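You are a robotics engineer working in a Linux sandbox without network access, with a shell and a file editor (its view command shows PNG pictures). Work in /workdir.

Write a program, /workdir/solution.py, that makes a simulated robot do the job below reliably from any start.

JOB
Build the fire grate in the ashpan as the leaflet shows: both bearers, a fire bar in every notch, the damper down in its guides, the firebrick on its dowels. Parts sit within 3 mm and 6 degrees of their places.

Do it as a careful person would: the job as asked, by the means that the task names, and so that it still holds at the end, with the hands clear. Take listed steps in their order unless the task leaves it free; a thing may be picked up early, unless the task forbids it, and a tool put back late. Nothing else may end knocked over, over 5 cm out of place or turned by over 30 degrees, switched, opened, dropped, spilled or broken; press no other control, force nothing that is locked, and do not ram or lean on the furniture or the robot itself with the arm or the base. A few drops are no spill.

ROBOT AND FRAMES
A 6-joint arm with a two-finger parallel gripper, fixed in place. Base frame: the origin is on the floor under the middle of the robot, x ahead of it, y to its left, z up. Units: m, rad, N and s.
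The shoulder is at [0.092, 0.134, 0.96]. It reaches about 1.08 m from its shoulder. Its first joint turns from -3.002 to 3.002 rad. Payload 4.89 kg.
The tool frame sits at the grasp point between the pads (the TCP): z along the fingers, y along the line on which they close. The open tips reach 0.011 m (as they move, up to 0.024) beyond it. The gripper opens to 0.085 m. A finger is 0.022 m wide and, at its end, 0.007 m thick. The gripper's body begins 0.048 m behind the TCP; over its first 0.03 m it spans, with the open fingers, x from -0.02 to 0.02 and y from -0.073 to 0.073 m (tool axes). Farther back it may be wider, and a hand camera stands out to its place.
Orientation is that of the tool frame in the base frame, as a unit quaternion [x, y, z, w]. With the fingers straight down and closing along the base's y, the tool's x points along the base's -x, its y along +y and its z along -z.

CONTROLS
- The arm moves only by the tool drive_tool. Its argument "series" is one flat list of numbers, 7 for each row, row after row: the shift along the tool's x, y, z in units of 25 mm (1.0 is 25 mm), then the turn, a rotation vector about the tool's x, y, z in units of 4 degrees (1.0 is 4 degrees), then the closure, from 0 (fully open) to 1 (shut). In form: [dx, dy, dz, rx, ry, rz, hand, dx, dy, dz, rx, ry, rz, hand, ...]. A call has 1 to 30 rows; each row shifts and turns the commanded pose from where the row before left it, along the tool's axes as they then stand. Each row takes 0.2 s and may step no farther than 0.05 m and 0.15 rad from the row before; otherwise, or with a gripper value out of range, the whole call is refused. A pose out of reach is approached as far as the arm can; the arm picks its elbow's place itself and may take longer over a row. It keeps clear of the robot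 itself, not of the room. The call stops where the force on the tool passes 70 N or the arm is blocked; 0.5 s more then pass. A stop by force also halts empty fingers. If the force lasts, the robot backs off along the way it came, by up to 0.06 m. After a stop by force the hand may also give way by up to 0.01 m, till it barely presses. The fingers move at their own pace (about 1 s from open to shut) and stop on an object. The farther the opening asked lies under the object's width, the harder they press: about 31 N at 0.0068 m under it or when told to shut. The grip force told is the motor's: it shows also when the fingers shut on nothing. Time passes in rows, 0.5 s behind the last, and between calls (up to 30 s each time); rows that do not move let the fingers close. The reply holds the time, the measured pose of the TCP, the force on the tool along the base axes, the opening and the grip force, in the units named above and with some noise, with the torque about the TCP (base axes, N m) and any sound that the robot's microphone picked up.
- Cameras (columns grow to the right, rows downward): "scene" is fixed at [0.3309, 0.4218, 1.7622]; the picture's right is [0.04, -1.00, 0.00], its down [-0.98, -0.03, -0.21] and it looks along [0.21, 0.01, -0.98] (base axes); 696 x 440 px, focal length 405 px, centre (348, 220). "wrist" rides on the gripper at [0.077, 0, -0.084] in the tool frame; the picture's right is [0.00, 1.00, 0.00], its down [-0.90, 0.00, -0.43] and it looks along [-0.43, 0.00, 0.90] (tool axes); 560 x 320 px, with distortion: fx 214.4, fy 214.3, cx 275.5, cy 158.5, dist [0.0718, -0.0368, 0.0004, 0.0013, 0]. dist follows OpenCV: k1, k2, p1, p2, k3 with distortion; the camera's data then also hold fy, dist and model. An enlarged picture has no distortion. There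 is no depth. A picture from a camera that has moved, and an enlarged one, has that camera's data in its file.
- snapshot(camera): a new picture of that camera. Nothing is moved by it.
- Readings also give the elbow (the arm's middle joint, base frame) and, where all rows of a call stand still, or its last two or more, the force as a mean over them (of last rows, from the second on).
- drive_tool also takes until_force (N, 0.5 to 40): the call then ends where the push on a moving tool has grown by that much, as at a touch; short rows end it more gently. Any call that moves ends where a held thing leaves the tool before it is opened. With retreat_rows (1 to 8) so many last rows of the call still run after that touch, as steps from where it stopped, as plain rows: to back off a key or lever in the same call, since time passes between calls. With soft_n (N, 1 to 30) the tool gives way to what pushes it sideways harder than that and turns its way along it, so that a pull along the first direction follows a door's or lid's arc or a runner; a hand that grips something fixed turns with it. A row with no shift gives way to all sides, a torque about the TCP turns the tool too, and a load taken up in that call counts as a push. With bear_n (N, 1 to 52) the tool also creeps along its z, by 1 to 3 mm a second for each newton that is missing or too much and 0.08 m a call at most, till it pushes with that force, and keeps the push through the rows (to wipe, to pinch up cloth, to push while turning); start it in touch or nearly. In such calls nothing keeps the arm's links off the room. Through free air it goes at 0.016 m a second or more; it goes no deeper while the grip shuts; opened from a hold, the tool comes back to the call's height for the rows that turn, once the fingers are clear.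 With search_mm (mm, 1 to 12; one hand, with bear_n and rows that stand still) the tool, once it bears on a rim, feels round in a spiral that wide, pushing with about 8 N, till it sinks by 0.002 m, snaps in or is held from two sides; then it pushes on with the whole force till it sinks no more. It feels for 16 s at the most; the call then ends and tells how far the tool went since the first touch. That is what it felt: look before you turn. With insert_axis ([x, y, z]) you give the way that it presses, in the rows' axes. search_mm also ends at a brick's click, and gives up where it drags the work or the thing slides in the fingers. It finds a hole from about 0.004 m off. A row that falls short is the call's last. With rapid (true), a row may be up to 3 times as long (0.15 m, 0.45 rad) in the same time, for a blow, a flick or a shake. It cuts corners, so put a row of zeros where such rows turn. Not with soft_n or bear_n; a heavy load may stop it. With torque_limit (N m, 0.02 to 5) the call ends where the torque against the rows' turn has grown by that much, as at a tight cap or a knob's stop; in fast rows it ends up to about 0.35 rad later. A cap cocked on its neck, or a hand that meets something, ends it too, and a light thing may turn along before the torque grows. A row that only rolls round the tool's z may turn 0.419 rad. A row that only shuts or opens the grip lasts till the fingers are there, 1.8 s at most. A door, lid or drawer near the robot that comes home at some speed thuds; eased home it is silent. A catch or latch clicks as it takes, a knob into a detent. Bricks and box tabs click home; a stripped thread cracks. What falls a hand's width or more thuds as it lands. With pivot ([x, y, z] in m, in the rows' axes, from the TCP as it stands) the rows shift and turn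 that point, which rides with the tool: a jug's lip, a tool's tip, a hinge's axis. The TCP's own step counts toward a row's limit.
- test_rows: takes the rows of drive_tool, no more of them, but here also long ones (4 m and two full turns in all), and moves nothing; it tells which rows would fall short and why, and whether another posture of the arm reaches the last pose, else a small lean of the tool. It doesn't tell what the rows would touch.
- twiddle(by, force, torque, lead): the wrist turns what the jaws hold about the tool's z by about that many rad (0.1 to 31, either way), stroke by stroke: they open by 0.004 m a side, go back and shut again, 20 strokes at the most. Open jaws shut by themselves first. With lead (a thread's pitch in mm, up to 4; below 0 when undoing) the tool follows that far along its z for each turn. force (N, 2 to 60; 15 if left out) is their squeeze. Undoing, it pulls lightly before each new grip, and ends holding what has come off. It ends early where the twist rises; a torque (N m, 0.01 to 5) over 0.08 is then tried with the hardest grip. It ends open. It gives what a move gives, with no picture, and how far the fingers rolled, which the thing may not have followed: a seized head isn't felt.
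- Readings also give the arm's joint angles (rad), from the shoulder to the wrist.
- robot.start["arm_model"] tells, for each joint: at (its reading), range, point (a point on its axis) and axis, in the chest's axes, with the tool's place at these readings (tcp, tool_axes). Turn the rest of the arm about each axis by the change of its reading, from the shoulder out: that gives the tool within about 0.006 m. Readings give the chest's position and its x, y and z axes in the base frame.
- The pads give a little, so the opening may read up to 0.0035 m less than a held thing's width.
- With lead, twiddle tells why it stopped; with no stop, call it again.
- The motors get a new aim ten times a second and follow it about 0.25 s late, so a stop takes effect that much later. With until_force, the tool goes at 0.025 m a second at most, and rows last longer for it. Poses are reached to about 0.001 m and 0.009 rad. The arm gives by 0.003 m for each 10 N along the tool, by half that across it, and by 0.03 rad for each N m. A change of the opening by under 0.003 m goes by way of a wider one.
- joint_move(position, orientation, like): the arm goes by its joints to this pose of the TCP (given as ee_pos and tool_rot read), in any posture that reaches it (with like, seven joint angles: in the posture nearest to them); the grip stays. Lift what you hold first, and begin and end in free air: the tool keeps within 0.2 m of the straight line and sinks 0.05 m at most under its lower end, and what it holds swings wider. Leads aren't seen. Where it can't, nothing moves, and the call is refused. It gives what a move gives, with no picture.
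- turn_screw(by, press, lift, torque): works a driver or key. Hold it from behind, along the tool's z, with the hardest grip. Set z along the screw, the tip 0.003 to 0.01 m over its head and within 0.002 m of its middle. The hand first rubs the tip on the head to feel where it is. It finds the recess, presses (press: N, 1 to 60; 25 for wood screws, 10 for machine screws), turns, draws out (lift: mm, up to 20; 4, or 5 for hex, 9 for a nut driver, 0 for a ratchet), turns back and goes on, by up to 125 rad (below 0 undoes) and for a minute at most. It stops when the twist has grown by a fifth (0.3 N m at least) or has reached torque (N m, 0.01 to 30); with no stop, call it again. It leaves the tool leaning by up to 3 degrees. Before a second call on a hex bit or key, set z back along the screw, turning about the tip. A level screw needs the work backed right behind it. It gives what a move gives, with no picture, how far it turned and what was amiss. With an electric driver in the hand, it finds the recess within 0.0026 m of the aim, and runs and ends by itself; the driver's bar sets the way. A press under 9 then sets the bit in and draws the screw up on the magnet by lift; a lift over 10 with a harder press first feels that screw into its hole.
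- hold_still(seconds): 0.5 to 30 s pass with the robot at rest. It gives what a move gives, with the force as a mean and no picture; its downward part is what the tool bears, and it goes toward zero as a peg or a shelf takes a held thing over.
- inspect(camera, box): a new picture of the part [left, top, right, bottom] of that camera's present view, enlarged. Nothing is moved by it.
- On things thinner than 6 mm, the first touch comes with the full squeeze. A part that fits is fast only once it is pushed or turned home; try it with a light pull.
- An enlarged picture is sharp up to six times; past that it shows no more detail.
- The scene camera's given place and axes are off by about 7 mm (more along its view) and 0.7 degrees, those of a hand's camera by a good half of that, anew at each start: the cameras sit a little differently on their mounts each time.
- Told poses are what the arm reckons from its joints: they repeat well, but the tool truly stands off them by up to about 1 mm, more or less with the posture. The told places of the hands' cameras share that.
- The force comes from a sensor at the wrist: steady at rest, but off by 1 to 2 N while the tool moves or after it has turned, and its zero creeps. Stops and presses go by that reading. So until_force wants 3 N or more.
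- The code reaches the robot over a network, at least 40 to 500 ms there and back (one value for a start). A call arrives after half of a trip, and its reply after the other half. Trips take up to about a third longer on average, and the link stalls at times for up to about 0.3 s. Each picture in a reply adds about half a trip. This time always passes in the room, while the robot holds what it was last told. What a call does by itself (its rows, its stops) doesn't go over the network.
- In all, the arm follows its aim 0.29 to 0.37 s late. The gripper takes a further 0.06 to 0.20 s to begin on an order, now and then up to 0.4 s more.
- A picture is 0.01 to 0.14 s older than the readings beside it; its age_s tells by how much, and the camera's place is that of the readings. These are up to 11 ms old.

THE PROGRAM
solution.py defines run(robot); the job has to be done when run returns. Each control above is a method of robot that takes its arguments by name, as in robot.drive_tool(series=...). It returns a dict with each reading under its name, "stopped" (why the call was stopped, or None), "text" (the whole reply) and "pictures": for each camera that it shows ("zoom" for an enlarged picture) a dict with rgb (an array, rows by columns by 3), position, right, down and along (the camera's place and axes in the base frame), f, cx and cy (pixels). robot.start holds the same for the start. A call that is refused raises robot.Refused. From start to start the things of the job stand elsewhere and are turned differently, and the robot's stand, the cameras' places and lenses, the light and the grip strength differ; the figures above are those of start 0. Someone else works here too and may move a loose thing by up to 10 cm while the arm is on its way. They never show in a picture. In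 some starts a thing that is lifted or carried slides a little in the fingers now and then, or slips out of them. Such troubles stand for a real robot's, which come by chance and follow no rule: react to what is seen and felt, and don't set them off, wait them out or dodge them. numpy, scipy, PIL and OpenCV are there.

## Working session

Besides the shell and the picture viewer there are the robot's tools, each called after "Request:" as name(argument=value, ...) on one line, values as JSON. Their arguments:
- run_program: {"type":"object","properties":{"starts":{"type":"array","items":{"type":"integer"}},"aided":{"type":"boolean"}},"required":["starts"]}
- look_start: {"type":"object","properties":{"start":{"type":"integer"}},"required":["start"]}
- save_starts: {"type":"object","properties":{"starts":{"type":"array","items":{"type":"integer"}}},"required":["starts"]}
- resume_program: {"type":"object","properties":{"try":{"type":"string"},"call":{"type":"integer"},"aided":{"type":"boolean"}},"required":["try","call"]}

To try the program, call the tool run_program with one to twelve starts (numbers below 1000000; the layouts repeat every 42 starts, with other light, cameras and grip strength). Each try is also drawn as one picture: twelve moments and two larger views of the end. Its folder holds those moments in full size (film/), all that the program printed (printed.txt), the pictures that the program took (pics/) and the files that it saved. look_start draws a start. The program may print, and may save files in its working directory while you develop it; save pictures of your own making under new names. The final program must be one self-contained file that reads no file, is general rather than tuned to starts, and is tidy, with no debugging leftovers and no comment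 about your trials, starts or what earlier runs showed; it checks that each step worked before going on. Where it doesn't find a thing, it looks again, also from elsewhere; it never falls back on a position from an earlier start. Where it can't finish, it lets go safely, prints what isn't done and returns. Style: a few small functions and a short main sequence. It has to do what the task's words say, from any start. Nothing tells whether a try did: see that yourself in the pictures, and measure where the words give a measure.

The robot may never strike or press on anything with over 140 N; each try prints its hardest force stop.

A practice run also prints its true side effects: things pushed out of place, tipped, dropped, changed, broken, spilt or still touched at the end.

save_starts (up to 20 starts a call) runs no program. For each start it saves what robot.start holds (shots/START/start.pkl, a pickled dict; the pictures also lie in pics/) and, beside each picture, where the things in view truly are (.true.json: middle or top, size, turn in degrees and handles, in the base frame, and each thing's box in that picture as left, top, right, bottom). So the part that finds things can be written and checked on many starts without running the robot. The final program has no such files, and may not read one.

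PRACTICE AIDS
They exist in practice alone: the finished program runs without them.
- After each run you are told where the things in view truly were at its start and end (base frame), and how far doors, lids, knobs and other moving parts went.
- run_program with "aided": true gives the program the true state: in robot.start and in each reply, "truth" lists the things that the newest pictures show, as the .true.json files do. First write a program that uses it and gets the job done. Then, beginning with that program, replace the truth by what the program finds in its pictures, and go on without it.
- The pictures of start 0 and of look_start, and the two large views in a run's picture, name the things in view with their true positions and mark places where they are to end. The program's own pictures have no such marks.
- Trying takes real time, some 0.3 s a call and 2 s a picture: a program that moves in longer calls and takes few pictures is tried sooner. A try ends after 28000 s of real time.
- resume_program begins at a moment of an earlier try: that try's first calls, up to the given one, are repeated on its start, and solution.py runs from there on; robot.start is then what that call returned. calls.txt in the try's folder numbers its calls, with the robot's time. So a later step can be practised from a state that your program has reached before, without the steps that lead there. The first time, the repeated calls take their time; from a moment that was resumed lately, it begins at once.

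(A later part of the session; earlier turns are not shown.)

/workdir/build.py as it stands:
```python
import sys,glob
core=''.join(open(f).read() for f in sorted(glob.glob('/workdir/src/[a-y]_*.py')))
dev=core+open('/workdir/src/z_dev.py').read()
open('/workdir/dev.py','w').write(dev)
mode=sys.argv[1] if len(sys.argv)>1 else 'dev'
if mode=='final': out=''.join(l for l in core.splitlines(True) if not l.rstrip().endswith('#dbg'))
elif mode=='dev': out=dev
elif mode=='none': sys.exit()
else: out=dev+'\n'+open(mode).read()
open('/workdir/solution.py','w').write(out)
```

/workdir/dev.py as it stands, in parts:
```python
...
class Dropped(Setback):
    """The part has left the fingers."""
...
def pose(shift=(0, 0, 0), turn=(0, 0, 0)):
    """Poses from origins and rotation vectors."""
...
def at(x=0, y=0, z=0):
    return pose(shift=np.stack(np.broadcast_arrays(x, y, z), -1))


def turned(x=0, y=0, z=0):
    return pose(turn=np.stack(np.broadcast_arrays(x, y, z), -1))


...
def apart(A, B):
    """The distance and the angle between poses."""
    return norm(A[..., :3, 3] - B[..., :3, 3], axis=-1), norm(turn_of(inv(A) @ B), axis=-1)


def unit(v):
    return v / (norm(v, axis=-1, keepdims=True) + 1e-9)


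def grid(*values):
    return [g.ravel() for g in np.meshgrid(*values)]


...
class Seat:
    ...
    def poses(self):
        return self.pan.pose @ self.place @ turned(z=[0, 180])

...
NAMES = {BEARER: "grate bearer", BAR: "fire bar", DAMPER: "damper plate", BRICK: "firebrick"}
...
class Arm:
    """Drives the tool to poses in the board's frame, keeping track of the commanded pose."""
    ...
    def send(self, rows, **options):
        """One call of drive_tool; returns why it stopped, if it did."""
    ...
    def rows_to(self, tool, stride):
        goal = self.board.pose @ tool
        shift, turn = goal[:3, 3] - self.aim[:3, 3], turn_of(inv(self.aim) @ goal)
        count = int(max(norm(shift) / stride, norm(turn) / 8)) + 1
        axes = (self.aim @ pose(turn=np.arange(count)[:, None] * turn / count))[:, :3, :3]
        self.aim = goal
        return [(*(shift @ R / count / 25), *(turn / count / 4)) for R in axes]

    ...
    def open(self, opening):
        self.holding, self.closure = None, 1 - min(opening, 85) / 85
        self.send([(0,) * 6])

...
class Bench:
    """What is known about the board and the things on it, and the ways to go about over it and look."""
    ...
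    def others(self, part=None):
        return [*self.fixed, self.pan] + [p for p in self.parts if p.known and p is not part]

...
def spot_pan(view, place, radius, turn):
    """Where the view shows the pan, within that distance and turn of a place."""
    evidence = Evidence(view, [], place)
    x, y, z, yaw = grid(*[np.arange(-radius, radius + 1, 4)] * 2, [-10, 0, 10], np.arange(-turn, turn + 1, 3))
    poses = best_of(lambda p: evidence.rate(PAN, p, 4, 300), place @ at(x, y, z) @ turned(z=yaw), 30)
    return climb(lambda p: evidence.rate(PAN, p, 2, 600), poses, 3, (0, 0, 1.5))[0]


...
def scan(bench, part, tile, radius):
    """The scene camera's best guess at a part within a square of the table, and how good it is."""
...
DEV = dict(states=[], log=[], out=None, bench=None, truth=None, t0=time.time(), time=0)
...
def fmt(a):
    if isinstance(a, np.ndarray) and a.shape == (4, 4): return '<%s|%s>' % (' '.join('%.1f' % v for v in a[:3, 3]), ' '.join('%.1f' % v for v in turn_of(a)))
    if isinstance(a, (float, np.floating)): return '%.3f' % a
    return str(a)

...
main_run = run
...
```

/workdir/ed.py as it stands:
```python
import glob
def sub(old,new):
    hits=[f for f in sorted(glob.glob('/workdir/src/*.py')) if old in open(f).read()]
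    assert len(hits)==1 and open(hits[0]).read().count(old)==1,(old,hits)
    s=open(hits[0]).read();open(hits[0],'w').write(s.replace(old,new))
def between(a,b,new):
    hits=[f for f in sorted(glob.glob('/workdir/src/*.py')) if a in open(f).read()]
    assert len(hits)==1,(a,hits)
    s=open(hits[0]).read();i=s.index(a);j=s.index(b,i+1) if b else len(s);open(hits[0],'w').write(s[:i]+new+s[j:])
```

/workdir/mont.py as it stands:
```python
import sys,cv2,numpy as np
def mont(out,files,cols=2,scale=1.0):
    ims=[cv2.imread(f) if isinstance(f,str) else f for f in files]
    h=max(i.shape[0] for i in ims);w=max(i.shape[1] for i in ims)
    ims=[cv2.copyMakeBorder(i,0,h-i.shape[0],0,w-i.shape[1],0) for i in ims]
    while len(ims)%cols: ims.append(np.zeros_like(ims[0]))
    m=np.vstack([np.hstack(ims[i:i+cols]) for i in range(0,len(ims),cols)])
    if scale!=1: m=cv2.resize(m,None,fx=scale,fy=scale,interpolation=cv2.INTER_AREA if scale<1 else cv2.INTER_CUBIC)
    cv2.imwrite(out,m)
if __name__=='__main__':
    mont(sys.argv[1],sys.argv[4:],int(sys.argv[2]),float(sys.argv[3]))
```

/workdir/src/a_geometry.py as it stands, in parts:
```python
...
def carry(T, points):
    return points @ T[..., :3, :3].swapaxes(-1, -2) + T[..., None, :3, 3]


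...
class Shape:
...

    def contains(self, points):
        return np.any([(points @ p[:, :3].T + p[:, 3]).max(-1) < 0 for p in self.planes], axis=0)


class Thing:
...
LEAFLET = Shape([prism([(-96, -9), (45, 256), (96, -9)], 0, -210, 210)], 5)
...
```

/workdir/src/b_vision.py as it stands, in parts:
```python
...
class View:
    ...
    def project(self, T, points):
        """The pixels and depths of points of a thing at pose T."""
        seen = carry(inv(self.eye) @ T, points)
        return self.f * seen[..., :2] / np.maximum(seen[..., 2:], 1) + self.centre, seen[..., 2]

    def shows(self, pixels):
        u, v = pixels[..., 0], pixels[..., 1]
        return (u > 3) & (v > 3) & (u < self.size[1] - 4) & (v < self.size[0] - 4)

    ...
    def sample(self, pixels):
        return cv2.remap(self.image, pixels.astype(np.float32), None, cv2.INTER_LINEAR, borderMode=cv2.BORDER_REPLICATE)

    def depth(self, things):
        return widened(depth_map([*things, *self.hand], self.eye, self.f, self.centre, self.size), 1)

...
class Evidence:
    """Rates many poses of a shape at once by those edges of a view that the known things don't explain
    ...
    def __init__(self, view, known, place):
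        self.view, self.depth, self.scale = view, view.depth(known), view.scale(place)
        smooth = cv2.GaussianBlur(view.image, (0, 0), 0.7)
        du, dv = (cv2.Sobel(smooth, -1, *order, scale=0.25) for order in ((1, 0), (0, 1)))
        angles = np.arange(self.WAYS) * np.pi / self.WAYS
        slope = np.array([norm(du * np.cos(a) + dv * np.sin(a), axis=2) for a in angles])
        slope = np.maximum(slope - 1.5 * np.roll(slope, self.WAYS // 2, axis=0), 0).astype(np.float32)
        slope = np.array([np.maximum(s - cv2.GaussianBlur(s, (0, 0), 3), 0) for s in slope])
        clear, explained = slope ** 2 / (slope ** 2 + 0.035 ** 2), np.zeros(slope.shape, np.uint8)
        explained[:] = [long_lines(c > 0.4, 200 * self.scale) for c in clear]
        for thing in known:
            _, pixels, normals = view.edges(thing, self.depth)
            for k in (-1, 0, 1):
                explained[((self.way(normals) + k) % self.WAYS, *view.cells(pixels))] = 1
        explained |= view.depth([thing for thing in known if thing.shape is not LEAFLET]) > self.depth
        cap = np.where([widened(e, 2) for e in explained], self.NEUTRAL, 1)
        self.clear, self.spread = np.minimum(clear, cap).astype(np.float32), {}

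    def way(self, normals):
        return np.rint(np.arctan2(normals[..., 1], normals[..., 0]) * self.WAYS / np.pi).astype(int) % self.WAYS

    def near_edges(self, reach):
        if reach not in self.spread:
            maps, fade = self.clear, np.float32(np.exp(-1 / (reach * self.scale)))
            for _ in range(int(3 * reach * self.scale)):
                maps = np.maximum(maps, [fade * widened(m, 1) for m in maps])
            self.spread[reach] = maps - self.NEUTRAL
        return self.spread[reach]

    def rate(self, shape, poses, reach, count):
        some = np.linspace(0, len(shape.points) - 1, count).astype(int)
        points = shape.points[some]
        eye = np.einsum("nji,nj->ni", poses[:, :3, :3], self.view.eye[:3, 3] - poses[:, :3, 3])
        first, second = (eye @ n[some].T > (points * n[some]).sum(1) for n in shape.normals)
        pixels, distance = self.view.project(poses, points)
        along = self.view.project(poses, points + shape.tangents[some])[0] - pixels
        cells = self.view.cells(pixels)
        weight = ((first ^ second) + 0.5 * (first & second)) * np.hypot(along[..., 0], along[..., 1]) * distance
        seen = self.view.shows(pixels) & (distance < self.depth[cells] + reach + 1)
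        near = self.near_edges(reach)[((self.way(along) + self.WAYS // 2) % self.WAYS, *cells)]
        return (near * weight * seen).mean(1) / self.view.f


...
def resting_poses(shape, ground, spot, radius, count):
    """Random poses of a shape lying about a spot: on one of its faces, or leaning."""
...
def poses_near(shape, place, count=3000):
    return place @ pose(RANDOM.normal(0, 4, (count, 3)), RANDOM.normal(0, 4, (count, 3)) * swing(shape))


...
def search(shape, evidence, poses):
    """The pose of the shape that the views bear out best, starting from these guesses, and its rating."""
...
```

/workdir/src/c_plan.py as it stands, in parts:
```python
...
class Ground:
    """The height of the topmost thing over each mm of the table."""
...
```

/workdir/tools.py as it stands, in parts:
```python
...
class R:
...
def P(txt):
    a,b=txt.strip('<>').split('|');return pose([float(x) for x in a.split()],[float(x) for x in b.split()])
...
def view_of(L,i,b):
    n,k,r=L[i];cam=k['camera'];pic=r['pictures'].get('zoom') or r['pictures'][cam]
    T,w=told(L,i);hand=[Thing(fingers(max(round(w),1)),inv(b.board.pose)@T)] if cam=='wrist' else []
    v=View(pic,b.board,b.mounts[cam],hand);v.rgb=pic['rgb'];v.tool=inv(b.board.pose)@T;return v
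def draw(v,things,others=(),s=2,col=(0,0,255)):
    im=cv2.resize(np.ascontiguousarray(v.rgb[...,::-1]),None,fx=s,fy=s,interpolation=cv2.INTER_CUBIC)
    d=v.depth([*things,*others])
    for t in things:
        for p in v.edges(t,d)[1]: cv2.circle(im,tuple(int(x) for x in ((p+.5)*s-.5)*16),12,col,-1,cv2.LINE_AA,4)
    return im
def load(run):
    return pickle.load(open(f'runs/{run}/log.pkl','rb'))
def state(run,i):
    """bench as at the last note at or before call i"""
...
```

View /workdir/o/a.png

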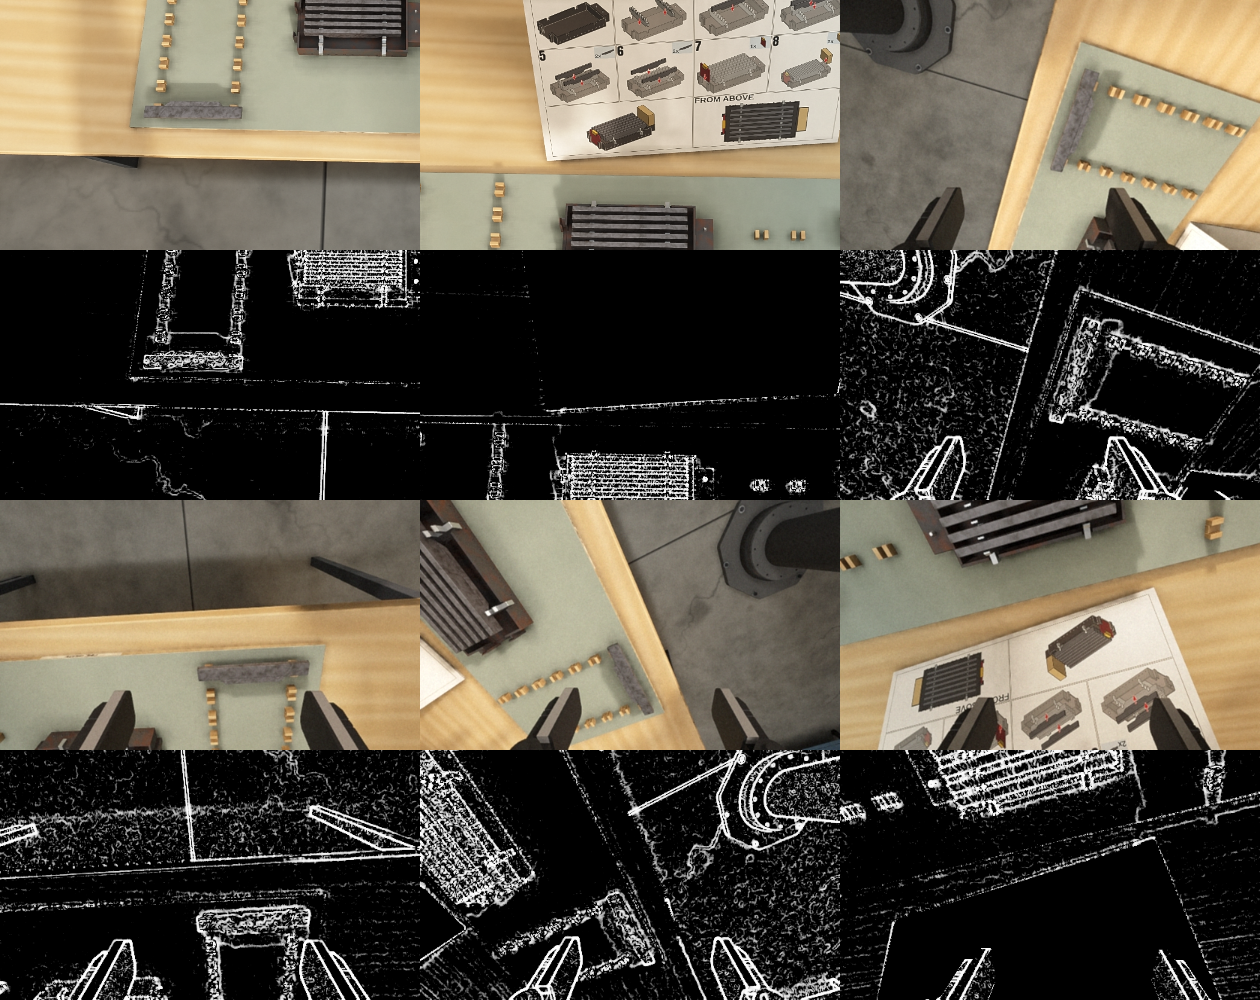

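```bash
cd /workdir && cat > t.py <<'E'
from tools import *
import sys
mode=sys.argv[1]
if 'H' not in mode: dev.long_lines=lambda e,l: np.zeros(e.shape,np.uint8)
def rate(self, shape, poses, reach, count):
    some = pick_pts(shape,count)
    points = shape.points[some]
    eye = np.einsum("nji,nj->ni", poses[:, :3, :3], self.view.eye[:3, 3] - poses[:, :3, 3])
    first, second = (eye @ n[some].T > (points * n[some]).sum(1) for n in shape.normals)
    pixels, distance = self.view.project(poses, points)
    along = self.view.project(poses, points + shape.tangents[some])[0] - pixels
    cells = self.view.cells(pixels)
    weight = ((first ^ second) + 0.5 * (first & second)) * np.hypot(along[..., 0], along[..., 1]) * distance
    seen = self.view.shows(pixels) & (distance < self.depth[cells] + reach + 1)
    near = self.near_edges(reach)[((self.way(along) + self.WAYS // 2) % self.WAYS, *cells)]
    return (near * weight * seen).mean(1) / self.view.f
def pick_pts(shape,count):
    lengthwise=abs(shape.tangents[:,shape.size.argmax()])>0.99
    w=np.cumsum(np.where(lengthwise,min(1,(~lengthwise).sum()/lengthwise.sum()),1))
    return np.searchsorted(w,np.linspace(w[0],w[-1],count))
if 'B' in mode: Evidence.rate=rate
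L,b,a=state('030_start1012',7)
p=[p for p in b.parts if not p.known][0];others=b.others(p)
true=P('<-246.3 -120.1 17.1|88.0 0.8 0.5>')
print([abs(s.tangents[:,s.size.argmax()]).round(2).__eq__(1).mean().round(2) for s in NAMES])
for idx,spot,n in (([16],(-200,-170,0),6),([103,105,107],(-200,-170,0),25),([3,5,7],(-200,-150,0),25),([115,117,119],(-200,-100,0),25),([27],(0,230,0),6),([67,69,71],(0,230,0),25)):
    spot=np.array(spot,float);ev=[Evidence(view_of(L,i,b),others,pose(spot)) for i in idx]
    T,r=search(p.shape,ev,resting_poses(p.shape,Ground(others),spot,110,n*110**2))
    T2,r2=search(p.shape,ev,poses_near(p.shape,true))
    print(mode,idx,fmt(T),round(r,3),'  true',fmt(T2),round(r2,3))
E
(python3 t.py H > o/1.txt; python3 t.py HB > o/3.txt) & python3 t.py B > o/2.txt; python3 t.py 0 >o/0.txt; wait; cat o/[0-3].txt
```

```text
[np.float64(0.31), np.float64(0.76), np.float64(0.47), np.float64(0.48)]
0 [16] <-322.4 -203.2 12.3|0.0 -173.0 -10.1> 0.18   true <-245.2 -121.6 20.2|98.1 1.8 -0.6> 0.121
0 [103, 105, 107] <-109.8 -204.0 5.3|0.8 175.1 26.1> 0.153   true <-246.4 -127.9 17.3|-103.1 -0.7 1.0> 0.055
0 [3, 5, 7] <-246.8 -120.8 17.0|99.1 0.4 0.5> 0.085   true <-246.9 -120.8 17.1|-0.5 136.6 -116.5> 0.084
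0 [115, 117, 119] <-246.1 -121.5 16.5|-1.2 108.5 -143.4> 0.182   true <-246.5 -121.3 17.5|0.4 98.2 -149.4> 0.181
0 [27] <-49.2 193.0 1.0|112.0 7.9 1.8> 0.197   true <-251.5 -114.9 10.8|-93.0 -4.2 2.7> 0.0
0 [67, 69, 71] <-33.1 166.7 -3.4|-65.8 -3.4 3.7> 0.108   true <-243.7 -121.4 15.7|-86.9 0.4 -2.2> 0.0
[np.float64(0.31), np.float64(0.76), np.float64(0.47), np.float64(0.48)]
H [16] <-245.6 -121.3 18.0|96.8 1.8 -0.7> 0.118   true <-245.2 -121.6 20.2|98.1 1.8 -0.6> 0.121
H [103, 105, 107] <-246.1 -128.0 17.5|-103.1 -0.5 1.9> 0.056   true <-246.4 -127.9 17.3|-103.1 -0.7 1.0> 0.055
H [3, 5, 7] <-246.6 -120.7 16.6|-1.5 134.4 -119.6> 0.084   true <-246.9 -120.8 17.1|-0.5 136.6 -116.5> 0.084
H [115, 117, 119] <-246.3 -121.4 16.8|-0.5 108.8 -142.4> 0.182   true <-246.0 -121.2 17.4|74.3 0.1 1.0> 0.181
H [27] <-23.8 175.6 5.6|25.1 -1.5 4.6> -0.011   true <-251.5 -114.9 10.8|-93.0 -4.2 2.7> 0.0
H [67, 69, 71] <-6.2 82.7 53.4|-3.4 -3.3 -21.5> -0.017   true <-243.7 -121.4 15.7|-86.9 0.4 -2.2> 0.0
[np.float64(0.31), np.float64(0.76), np.float64(0.47), np.float64(0.48)]
B [16] <-246.4 -120.8 15.7|97.1 2.8 -1.2> 0.135   true <-246.7 -120.4 13.6|94.0 3.0 -1.1> 0.14
B [103, 105, 107] <-153.0 -203.1 2.2|17.2 -1.1 -0.4> 0.113   true <-246.6 -121.5 17.9|87.1 1.0 0.4> 0.075
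B [3, 5, 7] <-246.9 -120.8 17.0|99.0 0.1 0.6> 0.087   true <-246.5 -120.8 17.6|99.3 1.2 0.1> 0.088
B [115, 117, 119] <-246.0 -120.7 17.7|-0.5 128.5 -124.8> 0.176   true <-246.0 -120.8 17.7|-0.5 127.3 -126.1> 0.178
B [27] <-46.3 178.8 7.5|-10.2 36.6 -169.6> 0.156   true <-251.5 -114.9 10.8|-93.0 -4.2 2.7> 0.0
B [67, 69, 71] <-22.6 182.1 5.9|20.5 -0.9 4.5> 0.066   true <-243.7 -121.4 15.7|-86.9 0.4 -2.2> 0.0
[np.float64(0.31), np.float64(0.76), np.float64(0.47), np.float64(0.48)]
HB [16] <-247.0 -120.2 12.7|92.4 3.6 -1.4> 0.137   true <-246.7 -120.4 13.6|94.0 3.0 -1.1> 0.14
HB [103, 105, 107] <-246.7 -121.4 17.7|86.7 1.1 0.4> 0.074   true <-246.6 -121.5 17.9|87.1 1.0 0.4> 0.075
HB [3, 5, 7] <-246.8 -120.9 17.8|99.2 -0.3 1.2> 0.087   true <-246.5 -120.8 17.6|99.3 1.2 0.1> 0.088
HB [115, 117, 119] <-245.9 -120.7 17.9|-0.7 127.4 -126.3> 0.178   true <-246.0 -120.8 17.6|-0.4 127.2 -126.0> 0.179
HB [27] <26.5 209.0 3.1|-32.1 -2.2 5.0> 0.0   true <-251.5 -114.9 10.8|-93.0 -4.2 2.7> 0.0
HB [67, 69, 71] <-116.4 112.9 40.4|35.6 143.9 84.7> -0.037   true <-243.7 -121.4 15.7|-86.9 0.4 -2.2> 0.0
```

```bash
cd /workdir && cat > e.py <<'E'
from ed import *
sub("200 * self.scale","230 * self.scale")
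sub('''        some = np.linspace(0, len(shape.points) - 1, count).astype(int)
''','''        some = shape.sample(count)
''')
sub('''    def contains(self, points):''','''    def sample(self, count):
        """The indices of so many edge points, at most half of them on edges that run lengthwise."""
        lengthwise = abs(self.tangents[:, self.size.argmax()]) > 0.99
        run = np.cumsum(np.where(lengthwise, min(1 / lengthwise.mean() - 1, 1), 1))
        return np.searchsorted(run, np.linspace(run[0], run[-1], count))

    def contains(self, points):''')
E
python3 e.py; sed -i 's/        run = np.cumsum(np.where(lengthwise/        total = np.cumsum(np.where(lengthwise/; s/np.searchsorted(run, np.linspace(run\[0\], run\[-1\], count))/np.searchsorted(total, np.linspace(total[0], total[-1], count))/' src/a_geometry.py; python3 build.py none; cat > t_search.py <<'E'
from tools import *
import glob,sys
runs=[d[5:] for k in ('020','022','025','029') for d in sorted(glob.glob(f'runs/{k}_start*'))][int(sys.argv[1])::2]
def miss(shape,A,B):
    a,b=carry(A,shape.corners),carry(B,shape.corners)
    return norm(a[:,None]-b,axis=2).min(1).max()
for run in runs:
    S=pickle.load(open(f'runs/{run}/states.pkl','rb'));L=load(run)
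    for k,(call,a,st) in enumerate(S):
        if a[0]=='search' and k+2<len(S) and S[k+2][1][0]=='confirm' and S[k+2][1][3]>0.5:
            b=Bench(R(L[0][2]));b.board.pose,b.mounts['wrist'].pose,b.mounts['scene'].pose,parts,leaf,b.pan.pose=st
            for p,(T,kn) in zip(b.parts,parts): p.pose,p.known=T,kn
            b.fixed=b.fixed[:2]+[Thing(LEAFLET,leaf)]
            p=[p for p in b.parts if not p.known][0];others=b.others(p);spot,radius=a[2],a[3];true=S[k+2][1][4]
            def views(c): return [view_of(L,i,b) for i in [i for i in range(c,0,-1) if L[i][0]=='inspect'][:3][::-1] if L[i][1]['camera']=='wrist']
            T,r=search(p.shape,[Evidence(v,others,pose(spot)) for v in views(call)],resting_poses(p.shape,Ground(others),spot,radius,25*radius**2))
            T2,r2=search(p.shape,[Evidence(v,others,T) for v in views(S[k+1][0])],poses_near(p.shape,T))
            print(run,call,p.name,'search %.3f->%.3f miss %.1f->%.1f  examine %.3f->%.3f miss %.1f->%.1f'%(a[4],r,miss(p.shape,a[5],true),miss(p.shape,T,true),S[k+1][1][3],r2,miss(p.shape,S[k+1][1][4],true),miss(p.shape,T2,true)),flush=True)
E
export OMP_NUM_THREADS=1 OPENBLAS_NUM_THREADS=1; python3 t_search.py 0 > o/0.txt 2>&1 & python3 t_search.py 1 > o/1.txt 2>&1; wait
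```

```text
Still running in the background as job /tmp/bash_jobs.1000/45dba653d3ed (pid 6569).
```

```bash
cd /workdir && cat o/0.txt o/1.txt | python3 -c "
import sys,re,numpy as np
R=[]
for l in sys.stdin:
    v=[float(x) for x in re.findall(r'-?\d+\.\d+',l)]
    if len(v)!=8: print(l.strip());continue
    R.append(v)
    if v[1]<0.07 or v[3]>8 or v[5]<0.11 or v[7]>3: print(l.strip())
R=np.array(R);print(len(R),np.median(R,0),R.min(0),R.max(0))
"
```

```text
022_start15 75 grate bearer search 0.061->0.062 miss 6.4->5.6  examine 0.159->0.160 miss 0.3->0.2
022_start29 58 grate bearer search 0.060->0.060 miss 6.4->5.5  examine 0.161->0.160 miss 0.3->0.4
029_start1012 250 fire bar search 0.139->0.096 miss 26.8->157.7  examine 0.172->0.033 miss 2.3->156.0
022_start9 237 fire bar search 0.176->0.034 miss 1.4->194.0  examine 0.161->0.027 miss 0.9->200.4
022_start9 252 fire bar search 0.175->0.033 miss 1.0->194.1  examine 0.164->0.024 miss 0.6->195.9
104 [0.191  0.1865 1.4    1.4    0.209  0.198  0.5    0.5   ] [0.06  0.033 0.2   0.3   0.119 0.024 0.1   0.1  ] [  0.291   0.29   26.8   194.1     0.307   0.307   2.3   200.4  ]
```

```bash
cd /workdir && grep -E "#(2[2-6][0-9])\]" runs/022_start9/dbg.txt | grep -E "search|examine|PLAN|SETB|lowered" | cut -c1-200; cat > t.py <<'E'
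from tools import *
L,b,a=state('022_start9',237)
S=pickle.load(open('runs/022_start9/states.pkl','rb'));a=[s[1] for s in S if s[0]==237 and s[1][0]=='search'][0]
p=[p for p in b.parts if not p.known][0];others=b.others(p);spot=a[2];true=a[5]
vs=[view_of(L,i,b) for i in (233,235,237)];ev=[Evidence(v,others,pose(spot)) for v in vs]
T,r=search(p.shape,ev,poses_near(p.shape,true));print(fmt(T),r)
for k in range(3):
    T,r=search(p.shape,ev,resting_poses(p.shape,Ground(others),spot,110,25*110**2));print(fmt(T),r)
cv2.imwrite('o/a.png',np.hstack([draw(v,[Thing(p.shape,true)],others,1) for v in vs]))
E
python3 t.py
```

```text
[911/593 #220] lowered -2 0.433 <-1.1 0.2 0.5|-0.1 0.1 0.0>
[932/608 #228] PLAN fire bar 19.728 7 30.000 60.099 <14.5 0.0 25.2|-0.0 -119.9 -0.0> <-0.1 61.3 41.6|0.0 0.0 -0.0>
[938/619 #231] SETBACK the fire bar has moved
[959/630 #237] search fire bar [-60.84 -84.62  76.16] 110 0.176 <-61.1 -84.6 75.8|-69.2 68.6 69.7> TRUE-est [-0.9 -0.2  1. ] yaw -13.0 tilt 90/89
[981/650 #243] examine fire bar 3 0.161 <-60.8 -84.6 75.5|-69.7 -68.5 -70.2> TRUE-est [-1.1 -0.2  1.3] yaw -13.0 tilt 90/90
[987/650 #243] PLAN fire bar 19.712 7 30.000 60.045 <14.5 0.0 25.2|155.8 -0.0 -90.1> <-0.1 61.3 41.6|0.0 0.0 180.0>
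[998/669 #246] SETBACK the fire bar has moved
[1017/680 #252] search fire bar [-60.85 -84.42  75.88] 110 0.175 <-61.0 -84.9 75.6|-70.0 68.6 70.0> TRUE-est [-0.9  0.1  1.3] yaw -13.0 tilt 90/90
[1035/698 #258] examine fire bar 3 0.164 <-61.0 -85.0 75.7|-69.6 -69.0 -69.7> TRUE-est [-0.9  0.2  1.1] yaw -13.0 tilt 90/90
[1039/698 #258] PLAN fire bar 19.721 7 30.000 60.076 <14.5 -0.0 25.2|155.8 0.0 -90.1> <-0.1 61.3 41.6|0.0 0.0 180.0>
[1061/727 #267] lowered 11.709 11.366 <-10.2 0.2 -5.1|-0.1 -0.1 0.2>
<-61.1 -85.1 76.0|-68.9 -69.5 -69.2> 0.19073632416988798
<5.1 19.7 69.9|0.2 21.9 -155.1> 0.032149141685805425
<7.7 20.9 68.5|20.0 -4.9 22.0> 0.034175768065414745
<6.0 19.2 69.3|2.4 30.9 -154.4> 0.031599753122094204
```

View /workdir/o/a.png

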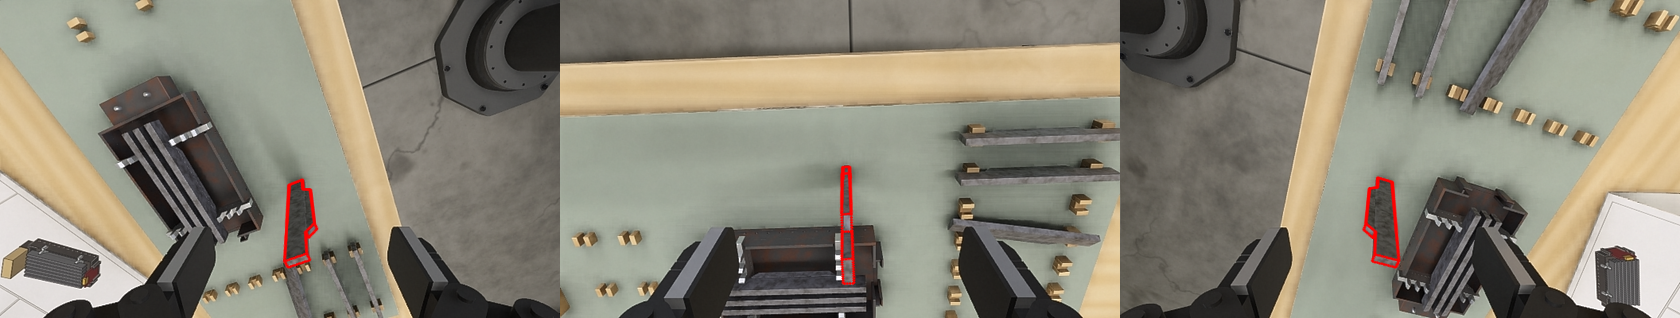

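```bash
cd /workdir && cat > t_pan.py <<'E'
from tools import *
import glob,sys
runs=[d[5:] for k in ('025','029') for d in sorted(glob.glob(f'runs/{k}_start*'))][int(sys.argv[1])::2]
tiles = np.column_stack(grid(np.arange(-400, 401, 200), [-170, 30, 230], [0]))
for run in runs:
    S=pickle.load(open(f'runs/{run}/states.pkl','rb'))
    c=[s[0] for s in S if s[1][0]=='PLAN'][0]
    L,b,a=state(run,c);true=b.brick.pose;b.brick.known=False
    g=at(8,-9)@turned(z=1.0)@b.pan.pose
    A=spot_pan(view_of(L,3,b),g,120,30);B=spot_pan(view_of(L,5,b),g,44,0)
    k=norm(tiles-true[:3,3],axis=1).argmin()
    b.picture=lambda *a: view_of(L,17+k,b);dev.note=lambda *a,**k:None
    r,p=scan(b,b.brick,tiles[k],105)
    print(run,np.round(apart(A,b.pan.pose),1),np.round(apart(B,b.pan.pose),1),'brick %.2f'%r,norm(p-true[:3,3]).round(1),flush=True)
E
export OMP_NUM_THREADS=1 OPENBLAS_NUM_THREADS=1; python3 t_pan.py 0 > o/0.txt 2>&1 & python3 t_pan.py 1 > o/1.txt 2>&1; wait; cat o/0.txt o/1.txt
```

```text
025_start420 [0.9 0.1] [0.8 0.1] brick 0.21 6.5
025_start424 [4.4 0.1] [1.6 0.1] brick 0.23 1.4
025_start431 [0.6 0.1] [1.8 0.2] brick 0.03 168.8
025_start439 [3.8 0. ] [1.1 0.1] brick 0.27 4.5
025_start441 [1.9 0. ] [1.8 0.1] brick 0.25 1.2
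025_start446 [2.7 0.2] [1.3 0.1] brick 0.27 4.6
029_start1012 [1.8 0.2] [2.2 0. ] brick 0.24 2.0
029_start1016 [1.4 0.1] [1.  0.1] brick 0.19 0.9
029_start1030 [3.7 0.2] [1.4 0.1] brick 0.24 2.7
029_start1036 [4.  0.1] [1.3 0.2] brick 0.24 6.4
029_start1061 [1.4 0.1] [1.1 0.3] brick 0.15 4.4
029_start1073 [1.6 0.1] [0.5 0.1] brick 0.26 4.8
025_start421 [1.6 0.3] [1.5 0. ] brick 0.15 3.0
025_start428 [6.7 0.4] [2. 0.] brick 0.22 1.6
025_start436 [5.1 0.1] [0.8 0.3] brick 0.25 2.1
025_start440 [9.9 0.2] [2.1 0. ] brick 0.33 3.0
025_start444 [11.4  0. ] [0.8 0. ] brick 0.19 1.1
025_start449 [1.5 0. ] [1.9 0. ] brick 0.25 7.4
029_start1013 [1.8 0.1] [0.8 0.2] brick 0.25 1.4
029_start1019 [10.9  0. ] [0.6 0. ] brick 0.23 1.4
029_start1033 [2.2 0. ] [1.8 0.1] brick 0.26 1.3
029_start1052 [0.4 0.1] [0.6 0.1] brick 0.22 1.1
029_start1071 [13.   0.2] [1.8 0.2] brick 0.28 4.5
029_start1078 [3.1 0.3] [0.9 0. ] brick 0.23 1.5
```

```bash
cd /workdir && cat > x_lift.py <<'E'

# practice only: lets parts fall during the lift, with the hand going on for a stretch
def test_run(robot):
    seed = int(abs(robot.start['pictures']['scene']['position'][0]) * 1e4) + 1
    rng = np.random.default_rng(seed); todo = {int(rng.integers(2)), *map(int, rng.choice(np.arange(2, 9), 3, replace=False)), int(rng.integers(9, 11))}; print('drops', todo)
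    plain = Arm.move
    def move(self, *tools, **k):
        b = DEV['bench']
        if self.holding and b.move.seat and b.seats.index(b.move.seat) in todo:
            todo.remove(b.seats.index(b.move.seat))
            way = unit((tools[-1] - self.tool)[:3, 3] * (1, 1, 0))
            rows = self.rows_to(pose(way * rng.uniform(0, 12)) @ at(*rng.normal(0, 2, 2), rng.uniform(0, 45)) @ self.tool @ pose(turn=rng.normal(0, 3, 3)), 35) + [(0,) * 6]
            self.send(rows)
            w, self.holding = self.holding, None
            self.closure = 1 - min(w + 8, 85) / 85
            self.send(self.rows_to(at(z=10) @ self.tool, 5) + [(0,) * 6] * 2)
            plain(self, *tools[:5]); self.aim = self.told
            raise Dropped('T')
        plain(self, *tools, **k)
    Arm.move = move
    main_run(robot)
E
python3 build.py x_lift.py
```

```text
(no output)
```

Request:
run_program(starts=[1012,1008,1010,1020,1023,1026,1057,1060], aided=true)

```text
start 1012: the program ran to its end; ended at 810 s after 347 calls; force stops 0; side effects: none; picture: runs/031_start1012/film.png
truly, at the start (base frame, m): grate bearer middle [0.894, 0.244, 0.765], turned -45.0 degrees; grate bearer middle [0.93, 0.209, 0.765], turned -45.0 degrees; fire bar middle [0.495, 0.445, 0.763], turned -45.0 degrees; fire bar middle [0.523, 0.474, 0.763], turned -45.0 degrees; fire bar middle [0.552, 0.502, 0.763], turned -45.0 degrees; fire bar middle [0.58, 0.53, 0.763], turned -45.0 degrees; fire bar middle [0.608, 0.559, 0.763], turned -45.0 degrees; fire bar middle [0.636, 0.587, 0.763], turned -45.0 degrees; fire bar middle [0.665, 0.615, 0.763], turned -45.0 degrees; damper plate middle [1.011, 0.191, 0.781], turned -45.0 degrees; firebrick middle [0.909, 0.038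, 0.775], turned 15.0 degrees
truly, at the end (base frame, m): grate bearer middle [0.743, 0.418, 0.78], turned -45.0 degrees; grate bearer middle [0.814, 0.347, 0.78], turned -45.0 degrees; fire bar middle [0.75, 0.355, 0.791], turned -45.0 degrees; fire bar middle [0.806, 0.41, 0.791], turned -45.0 degrees; fire bar middle [0.797, 0.401, 0.791], turned -45.0 degrees; fire bar middle [0.788, 0.392, 0.791], turned -45.0 degrees; fire bar middle [0.778, 0.382, 0.791], turned -45.0 degrees; fire bar middle [0.769, 0.373, 0.791], turned -45.0 degrees; fire bar middle [0.76, 0.363, 0.791], turned -45.0 degrees; damper plate middle [0.714, 0.446, 0.785], turned -45.0 degrees; firebrick middle [0.849, 0.311, 0.805], turned -45.0 degrees
drops {0, 4, 5, 8, 10}
Setback: T.
Setback: T.
Setback: T.
Setback: T.
Setback: T.
The fire grate is built.
real 1417

start 1008: the program ran to its end; ended at 1181 s after 446 calls; force stops 0; side effects: none; picture: runs/031_start1008/film.png
truly, at the start (base frame, m): grate bearer middle [0.788, 0.279, 0.765], turned -45.0 degrees; grate bearer middle [0.824, 0.244, 0.765], turned -45.0 degrees; fire bar middle [0.389, 0.481, 0.763], turned -45.0 degrees; fire bar middle [0.417, 0.509, 0.763], turned -45.0 degrees; fire bar middle [0.445, 0.537, 0.763], turned -45.0 degrees; fire bar middle [0.474, 0.566, 0.763], turned -45.0 degrees; fire bar middle [0.502, 0.594, 0.763], turned -45.0 degrees; fire bar middle [0.53, 0.622, 0.763], turned -45.0 degrees; fire bar middle [0.559, 0.651, 0.763], turned -45.0 degrees; damper plate middle [0.905, 0.226, 0.781], turned -45.0 degrees; firebrick middle [0.752, 0.099, 0.775], turned -116.0 degrees
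truly, at the end (base frame, m): grate bearer middle [0.707, 0.382, 0.78], turned 135.0 degrees; grate bearer middle [0.636, 0.453, 0.78], turned -45.0 degrees; fire bar middle [0.645, 0.389, 0.791], turned 135.0 degrees; fire bar middle [0.699, 0.445, 0.791], turned -45.0 degrees; fire bar middle [0.69, 0.436, 0.791], turned -45.0 degrees; fire bar middle [0.681, 0.427, 0.791], turned -45.0 degrees; fire bar middle [0.671, 0.418, 0.791], turned -45.0 degrees; fire bar middle [0.662, 0.408, 0.791], turned -45.0 degrees; fire bar middle [0.654, 0.398, 0.791], turned -45.0 degrees; damper plate middle [0.608, 0.481, 0.785], turned -45.0 degrees; firebrick middle [0.743, 0.346, 0.805], turned -45.0 degrees
drops {0, 2, 3, 8, 10}
Setback: T.
Setback: the grate bearer does not go down.
Setback: T.
Setback: T.
Setback: T.
Setback: the fire bar seems to have moved.
Setback: T.
The fire grate is built.
real 2593

start 1010: the program ran to its end; ended at 3150 s after 787 calls; force stops 0; side effects: none; picture: runs/031_start1010/film.png
truly, at the start (base frame, m): grate bearer middle [0.753, 0.244, 0.765], turned -45.0 degrees; grate bearer middle [0.788, 0.209, 0.765], turned -45.0 degrees; fire bar middle [0.354, 0.445, 0.763], turned -45.0 degrees; fire bar middle [0.382, 0.474, 0.763], turned -45.0 degrees; fire bar middle [0.41, 0.502, 0.763], turned -45.0 degrees; fire bar middle [0.438, 0.53, 0.763], turned -45.0 degrees; fire bar middle [0.467, 0.559, 0.763], turned -45.0 degrees; fire bar middle [0.495, 0.587, 0.763], turned -45.0 degrees; fire bar middle [0.523, 0.615, 0.763], turned -45.0 degrees; damper plate middle [0.87, 0.191, 0.781], turned -45.0 degrees; firebrick middle [0.561, 0.214, 0.775], turned -19.0 degrees; fire grate board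 middle [0.612, 0.357, 0.752], turned -45.0 degrees; ashpan middle [0.642, 0.376, 0.767], turned -45.0 degrees
truly, at the end (base frame, m): grate bearer middle [0.672, 0.346, 0.78], turned -45.0 degrees; grate bearer middle [0.601, 0.417, 0.78], turned -45.0 degrees; fire bar middle [0.354, 0.446, 0.764], turned -45.0 degrees; fire bar middle [0.618, 0.363, 0.791], turned -45.0 degrees; fire bar middle [0.419, 0.514, 0.761], turned -45.0 degrees; fire bar middle [0.637, 0.381, 0.791], turned -45.0 degrees; fire bar middle [0.627, 0.372, 0.791], turned 135.0 degrees; fire bar middle [0.646, 0.39, 0.791], turned -45.0 degrees; fire bar middle [0.655, 0.399, 0.791], turned -45.0 degrees; damper plate middle [0.87, 0.191, 0.781], turned -45.0 degrees; firebrick middle [0.561, 0.214, 0.775], turned -19.0 degrees
drops {0, 2, 5, 8, 9}
Setback: T.
Setback: T.
Setback: the fire bar seems to have moved.
Setback: T.
Setback: the fingers did not close on the part.
Setback: the fingers did not close on the part.
Setback: the fingers did not close on the part.
Setback: something is in the fingers' way.
Setback: something is in the fingers' way.
Setback: something is in the fingers' way.
Setback: something is in the fingers' way.
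Setback: something is in the fingers' way.
Setback: something is in the fingers' way.
Setback: something is in the fingers' way.
Setback: something is in the fingers' way.
Setback: something is in the fingers' way.
Setback: something is in the fingers' way.
Setback: something is in the fingers' way.
Setback: something is in the fingers' way.
Setback: the arm did not get where it should.
Setback: something is in the fingers' way.
Setback: the arm did not get where it should.
Setback: something is in the fingers' way.
Setback: something is in the fingers' way.
Setback: something is in the fingers' way.
Setback: something is in the fingers' way.
Setback: something is in the fingers' way.
Setback: something is in the fingers' way.
Setback: the arm did not get where it should.
Setback: something is in the fingers' way.
Setback: something is in the fingers' way.
Setback: something is in the fingers' way.
Setback: something is in the fingers' way.
Stopped: too many setbacks.
Not in place: fire bar, fire bar, damper plate, firebrick
real 7579

start 1020: the program ran to its end; ended at 1084 s after 380 calls; force stops 0; side effects: none; picture: runs/031_start1020/film.png
truly, at the start (base frame, m): grate bearer middle [0.824, 0.315, 0.765], turned -45.0 degrees; grate bearer middle [0.859, 0.279, 0.765], turned -45.0 degrees; fire bar middle [0.424, 0.516, 0.763], turned -45.0 degrees; fire bar middle [0.453, 0.544, 0.763], turned -45.0 degrees; fire bar middle [0.481, 0.573, 0.763], turned -45.0 degrees; fire bar middle [0.509, 0.601, 0.763], turned -45.0 degrees; fire bar middle [0.537, 0.629, 0.763], turned -45.0 degrees; fire bar middle [0.566, 0.658, 0.763], turned -45.0 degrees; fire bar middle [0.594, 0.686, 0.763], turned -45.0 degrees; damper plate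 middle [0.94, 0.262, 0.781], turned -45.0 degrees; firebrick middle [0.712, 0.265, 0.775], turned -27.0 degrees
truly, at the end (base frame, m): grate bearer middle [0.743, 0.417, 0.78], turned 135.0 degrees; grate bearer middle [0.671, 0.488, 0.78], turned -45.0 degrees; fire bar middle [0.68, 0.425, 0.791], turned -45.0 degrees; fire bar middle [0.735, 0.48, 0.791], turned -45.0 degrees; fire bar middle [0.726, 0.47, 0.791], turned -45.0 degrees; fire bar middle [0.717, 0.462, 0.791], turned -45.0 degrees; fire bar middle [0.707, 0.453, 0.791], turned -45.0 degrees; fire bar middle [0.698, 0.443, 0.791], turned -45.0 degrees; fire bar middle [0.689, 0.433, 0.791], turned -45.0 degrees; damper plate middle [0.643, 0.517, 0.785], turned -45.0 degrees; firebrick middle [0.778, 0.381, 0.805], turned 135.0 degrees
drops {0, 2, 4, 5, 10}
Setback: T.
Setback: T.
Setback: T.
Setback: T.
Setback: T.
The fire grate is built.
real 2074

start 1023: the program ran to its end; ended at 2941 s after 742 calls; force stops 0; side effects: none; picture: runs/031_start1023/film.png
truly, at the start (base frame, m): grate bearer middle [0.894, 0.315, 0.765], turned -45.0 degrees; grate bearer middle [0.93, 0.279, 0.765], turned -45.0 degrees; fire bar middle [0.495, 0.516, 0.763], turned -45.0 degrees; fire bar middle [0.523, 0.544, 0.763], turned -45.0 degrees; fire bar middle [0.552, 0.573, 0.763], turned -45.0 degrees; fire bar middle [0.58, 0.601, 0.763], turned -45.0 degrees; fire bar middle [0.608, 0.629, 0.763], turned -45.0 degrees; fire bar middle [0.636, 0.658, 0.763], turned -45.0 degrees; fire bar middle [0.665, 0.686, 0.763], turned -45.0 degrees; damper plate middle [1.011, 0.262, 0.781], turned -45.0 degrees; firebrick middle [0.921, 0.218, 0.775], turned 134.0 degrees
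truly, at the end (base frame, m): grate bearer middle [0.813, 0.417, 0.78], turned -45.0 degrees; grate bearer middle [0.743, 0.488, 0.78], turned -45.0 degrees; fire bar middle [0.495, 0.516, 0.763], turned -45.0 degrees; fire bar middle [0.523, 0.544, 0.763], turned -45.0 degrees; fire bar middle [0.551, 0.573, 0.763], turned -45.0 degrees; fire bar middle [0.787, 0.461, 0.791], turned -45.0 degrees; fire bar middle [0.778, 0.451, 0.791], turned -45.0 degrees; fire bar middle [0.625, 0.634, 0.761], turned -45.0 degrees; fire bar middle [0.665, 0.686, 0.763], turned -45.0 degrees; damper plate middle [1.011, 0.262, 0.781], turned -45.0 degrees; firebrick middle [0.921, 0.218, 0.775], turned 134.0 degrees
drops {0, 4, 6, 8, 9}
Setback: T.
Setback: T.
Setback: something is in the fingers' way.
Setback: something is in the fingers' way.
Setback: something is in the fingers' way.
Setback: something is in the fingers' way.
Setback: something is in the fingers' way.
Setback: something is in the fingers' way.
Setback: something is in the fingers' way.
Setback: something is in the fingers' way.
Setback: the arm did not get where it should.
Setback: something is in the fingers' way.
Setback: something is in the fingers' way.
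Setback: something is in the fingers' way.
Setback: something is in the fingers' way.
Setback: the arm did not get where it should.
Setback: something is in the fingers' way.
Setback: something is in the fingers' way.
Setback: the arm did not get where it should.
Setback: something is in the fingers' way.
Setback: something is in the fingers' way.
Setback: something is in the fingers' way.
Setback: something is in the fingers' way.
Setback: the arm did not get where it should.
Setback: something is in the fingers' way.
Setback: something is in the fingers' way.
Setback: something is in the fingers' way.
Setback: something is in the fingers' way.
Setback: something is in the fingers' way.
Setback: something is in the fingers' way.
Setback: something is in the fingers' way.
Setback: something is in the fingers' way.
Setback: something is in the fingers' way.
Setback: something is in the fingers' way.
Setback: something is in the fingers' way.
Setback: something is in the fingers' way.
Setback: something is in the fingers' way.
Setback: something is in the fingers' way.
Setback: something is in the fingers' way.
Stopped: too many setbacks.
Not in place: fire bar, fire bar, fire bar, fire bar, fire bar, damper plate, firebrick
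real 5617

start 1026: the program ran to its end; ended at 1182 s after 428 calls; force stops 0; side effects: none; picture: runs/031_start1026/film.png
truly, at the start (base frame, m): grate bearer middle [0.788, 0.279, 0.765], turned -45.0 degrees; grate bearer middle [0.824, 0.244, 0.765], turned -45.0 degrees; fire bar middle [0.389, 0.481, 0.763], turned -45.0 degrees; fire bar middle [0.417, 0.509, 0.763], turned -45.0 degrees; fire bar middle [0.445, 0.537, 0.763], turned -45.0 degrees; fire bar middle [0.474, 0.566, 0.763], turned -45.0 degrees; fire bar middle [0.502, 0.594, 0.763], turned -45.0 degrees; fire bar middle [0.53, 0.622, 0.763], turned -45.0 degrees; fire bar middle [0.559, 0.651, 0.763], turned -45.0 degrees; damper plate middle [0.905, 0.226, 0.781], turned -45.0 degrees; firebrick middle [0.786, 0.449, 0.775], turned -20.0 degrees
truly, at the end (base frame, m): grate bearer middle [0.637, 0.453, 0.78], turned -45.0 degrees; grate bearer middle [0.707, 0.381, 0.78], turned -45.0 degrees; fire bar middle [0.645, 0.389, 0.791], turned -45.0 degrees; fire bar middle [0.699, 0.445, 0.791], turned -45.0 degrees; fire bar middle [0.663, 0.407, 0.791], turned -45.0 degrees; fire bar middle [0.672, 0.417, 0.791], turned -46.0 degrees; fire bar middle [0.691, 0.435, 0.791], turned -45.0 degrees; fire bar middle [0.681, 0.426, 0.791], turned -46.0 degrees; fire bar middle [0.653, 0.398, 0.791], turned -45.0 degrees; damper plate middle [0.608, 0.481, 0.785], turned -45.0 degrees; firebrick middle [0.742, 0.346, 0.805], turned -45.0 degrees
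drops {1, 2, 5, 6, 10}
Setback: T.
Setback: T.
Setback: something is in the fingers' way.
Setback: something is in the fingers' way.
Setback: something is in the fingers' way.
Setback: T.
Setback: T.
Setback: T.
The fire grate is built.
real 3576

start 1057: the program ran to its end; ended at 2454 s after 796 calls; force stops 0; side effects: none; picture: runs/031_start1057/film.png
truly, at the start (base frame, m): grate bearer middle [0.859, 0.209, 0.765], turned -45.0 degrees; grate bearer middle [0.894, 0.173, 0.765], turned -45.0 degrees; fire bar middle [0.46, 0.41, 0.763], turned -45.0 degrees; fire bar middle [0.488, 0.438, 0.763], turned -45.0 degrees; fire bar middle [0.516, 0.467, 0.763], turned -45.0 degrees; fire bar middle [0.544, 0.495, 0.763], turned -45.0 degrees; fire bar middle [0.573, 0.523, 0.763], turned -45.0 degrees; fire bar middle [0.601, 0.552, 0.763], turned -45.0 degrees; fire bar middle [0.629, 0.58, 0.763], turned -45.0 degrees; damper plate middle [0.976, 0.156, 0.781], turned -45.0 degrees; firebrick middle [1.022, 0.085, 0.766], turned 139.0 degrees
truly, at the end (base frame, m): grate bearer middle [0.778, 0.311, 0.78], turned 135.0 degrees; grate bearer middle [0.707, 0.382, 0.78], turned -45.0 degrees; fire bar middle [0.77, 0.374, 0.791], turned -45.0 degrees; fire bar middle [0.724, 0.328, 0.791], turned -45.0 degrees; fire bar middle [0.761, 0.365, 0.791], turned -45.0 degrees; fire bar middle [0.752, 0.356, 0.791], turned -45.0 degrees; fire bar middle [0.743, 0.346, 0.791], turned -45.0 degrees; fire bar middle [0.733, 0.338, 0.791], turned -45.0 degrees; fire bar middle [0.837, 0.435, 0.743], turned -45.0 degrees; damper plate middle [0.976, 0.155, 0.781], turned -45.0 degrees; firebrick middle [1.022, 0.085, 0.766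], turned 139.0 degrees
drops {0, 2, 4, 6, 10}
Setback: T.
Setback: T.
Setback: T.
Setback: T.
Stopped: too many setbacks.
Stopped: the arm did not get where it should.
Not in place: fire bar, damper plate, firebrick
real 5198

start 1060: the program ran to its end; ended at 1348 s after 467 calls; force stops 0; side effects: none; picture: runs/031_start1060/film.png
truly, at the start (base frame, m): grate bearer middle [0.859, 0.35, 0.765], turned -45.0 degrees; grate bearer middle [0.894, 0.315, 0.765], turned -45.0 degrees; fire bar middle [0.46, 0.552, 0.763], turned -45.0 degrees; fire bar middle [0.488, 0.58, 0.763], turned -45.0 degrees; fire bar middle [0.516, 0.608, 0.763], turned -45.0 degrees; fire bar middle [0.544, 0.636, 0.763], turned -45.0 degrees; fire bar middle [0.573, 0.665, 0.763], turned -45.0 degrees; fire bar middle [0.601, 0.693, 0.763], turned -45.0 degrees; fire bar middle [0.629, 0.721, 0.763], turned -45.0 degrees; damper plate middle [0.976, 0.297, 0.781], turned -45.0 degrees; firebrick middle [0.774, 0.214, 0.775], turned -149.0 degrees
truly, at the end (base frame, m): grate bearer middle [0.708, 0.523, 0.78], turned -45.0 degrees; grate bearer middle [0.778, 0.453, 0.78], turned -45.0 degrees; fire bar middle [0.715, 0.461, 0.791], turned -45.0 degrees; fire bar middle [0.771, 0.516, 0.791], turned -45.0 degrees; fire bar middle [0.761, 0.507, 0.791], turned -45.0 degrees; fire bar middle [0.752, 0.497, 0.791], turned -45.0 degrees; fire bar middle [0.743, 0.488, 0.791], turned -45.0 degrees; fire bar middle [0.733, 0.479, 0.791], turned -45.0 degrees; fire bar middle [0.725, 0.47, 0.791], turned -45.0 degrees; damper plate middle [0.679, 0.552, 0.785], turned 135.0 degrees; firebrick middle [0.814, 0.417, 0.805], turned 135.0 degrees
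drops {1, 3, 5, 7, 9}
Setback: T.
Setback: the fingers did not close on the part.
Setback: the fingers did not close on the part.
Setback: T.
Setback: T.
Setback: T.
Setback: T.
The fire grate is built.
real 4018
```

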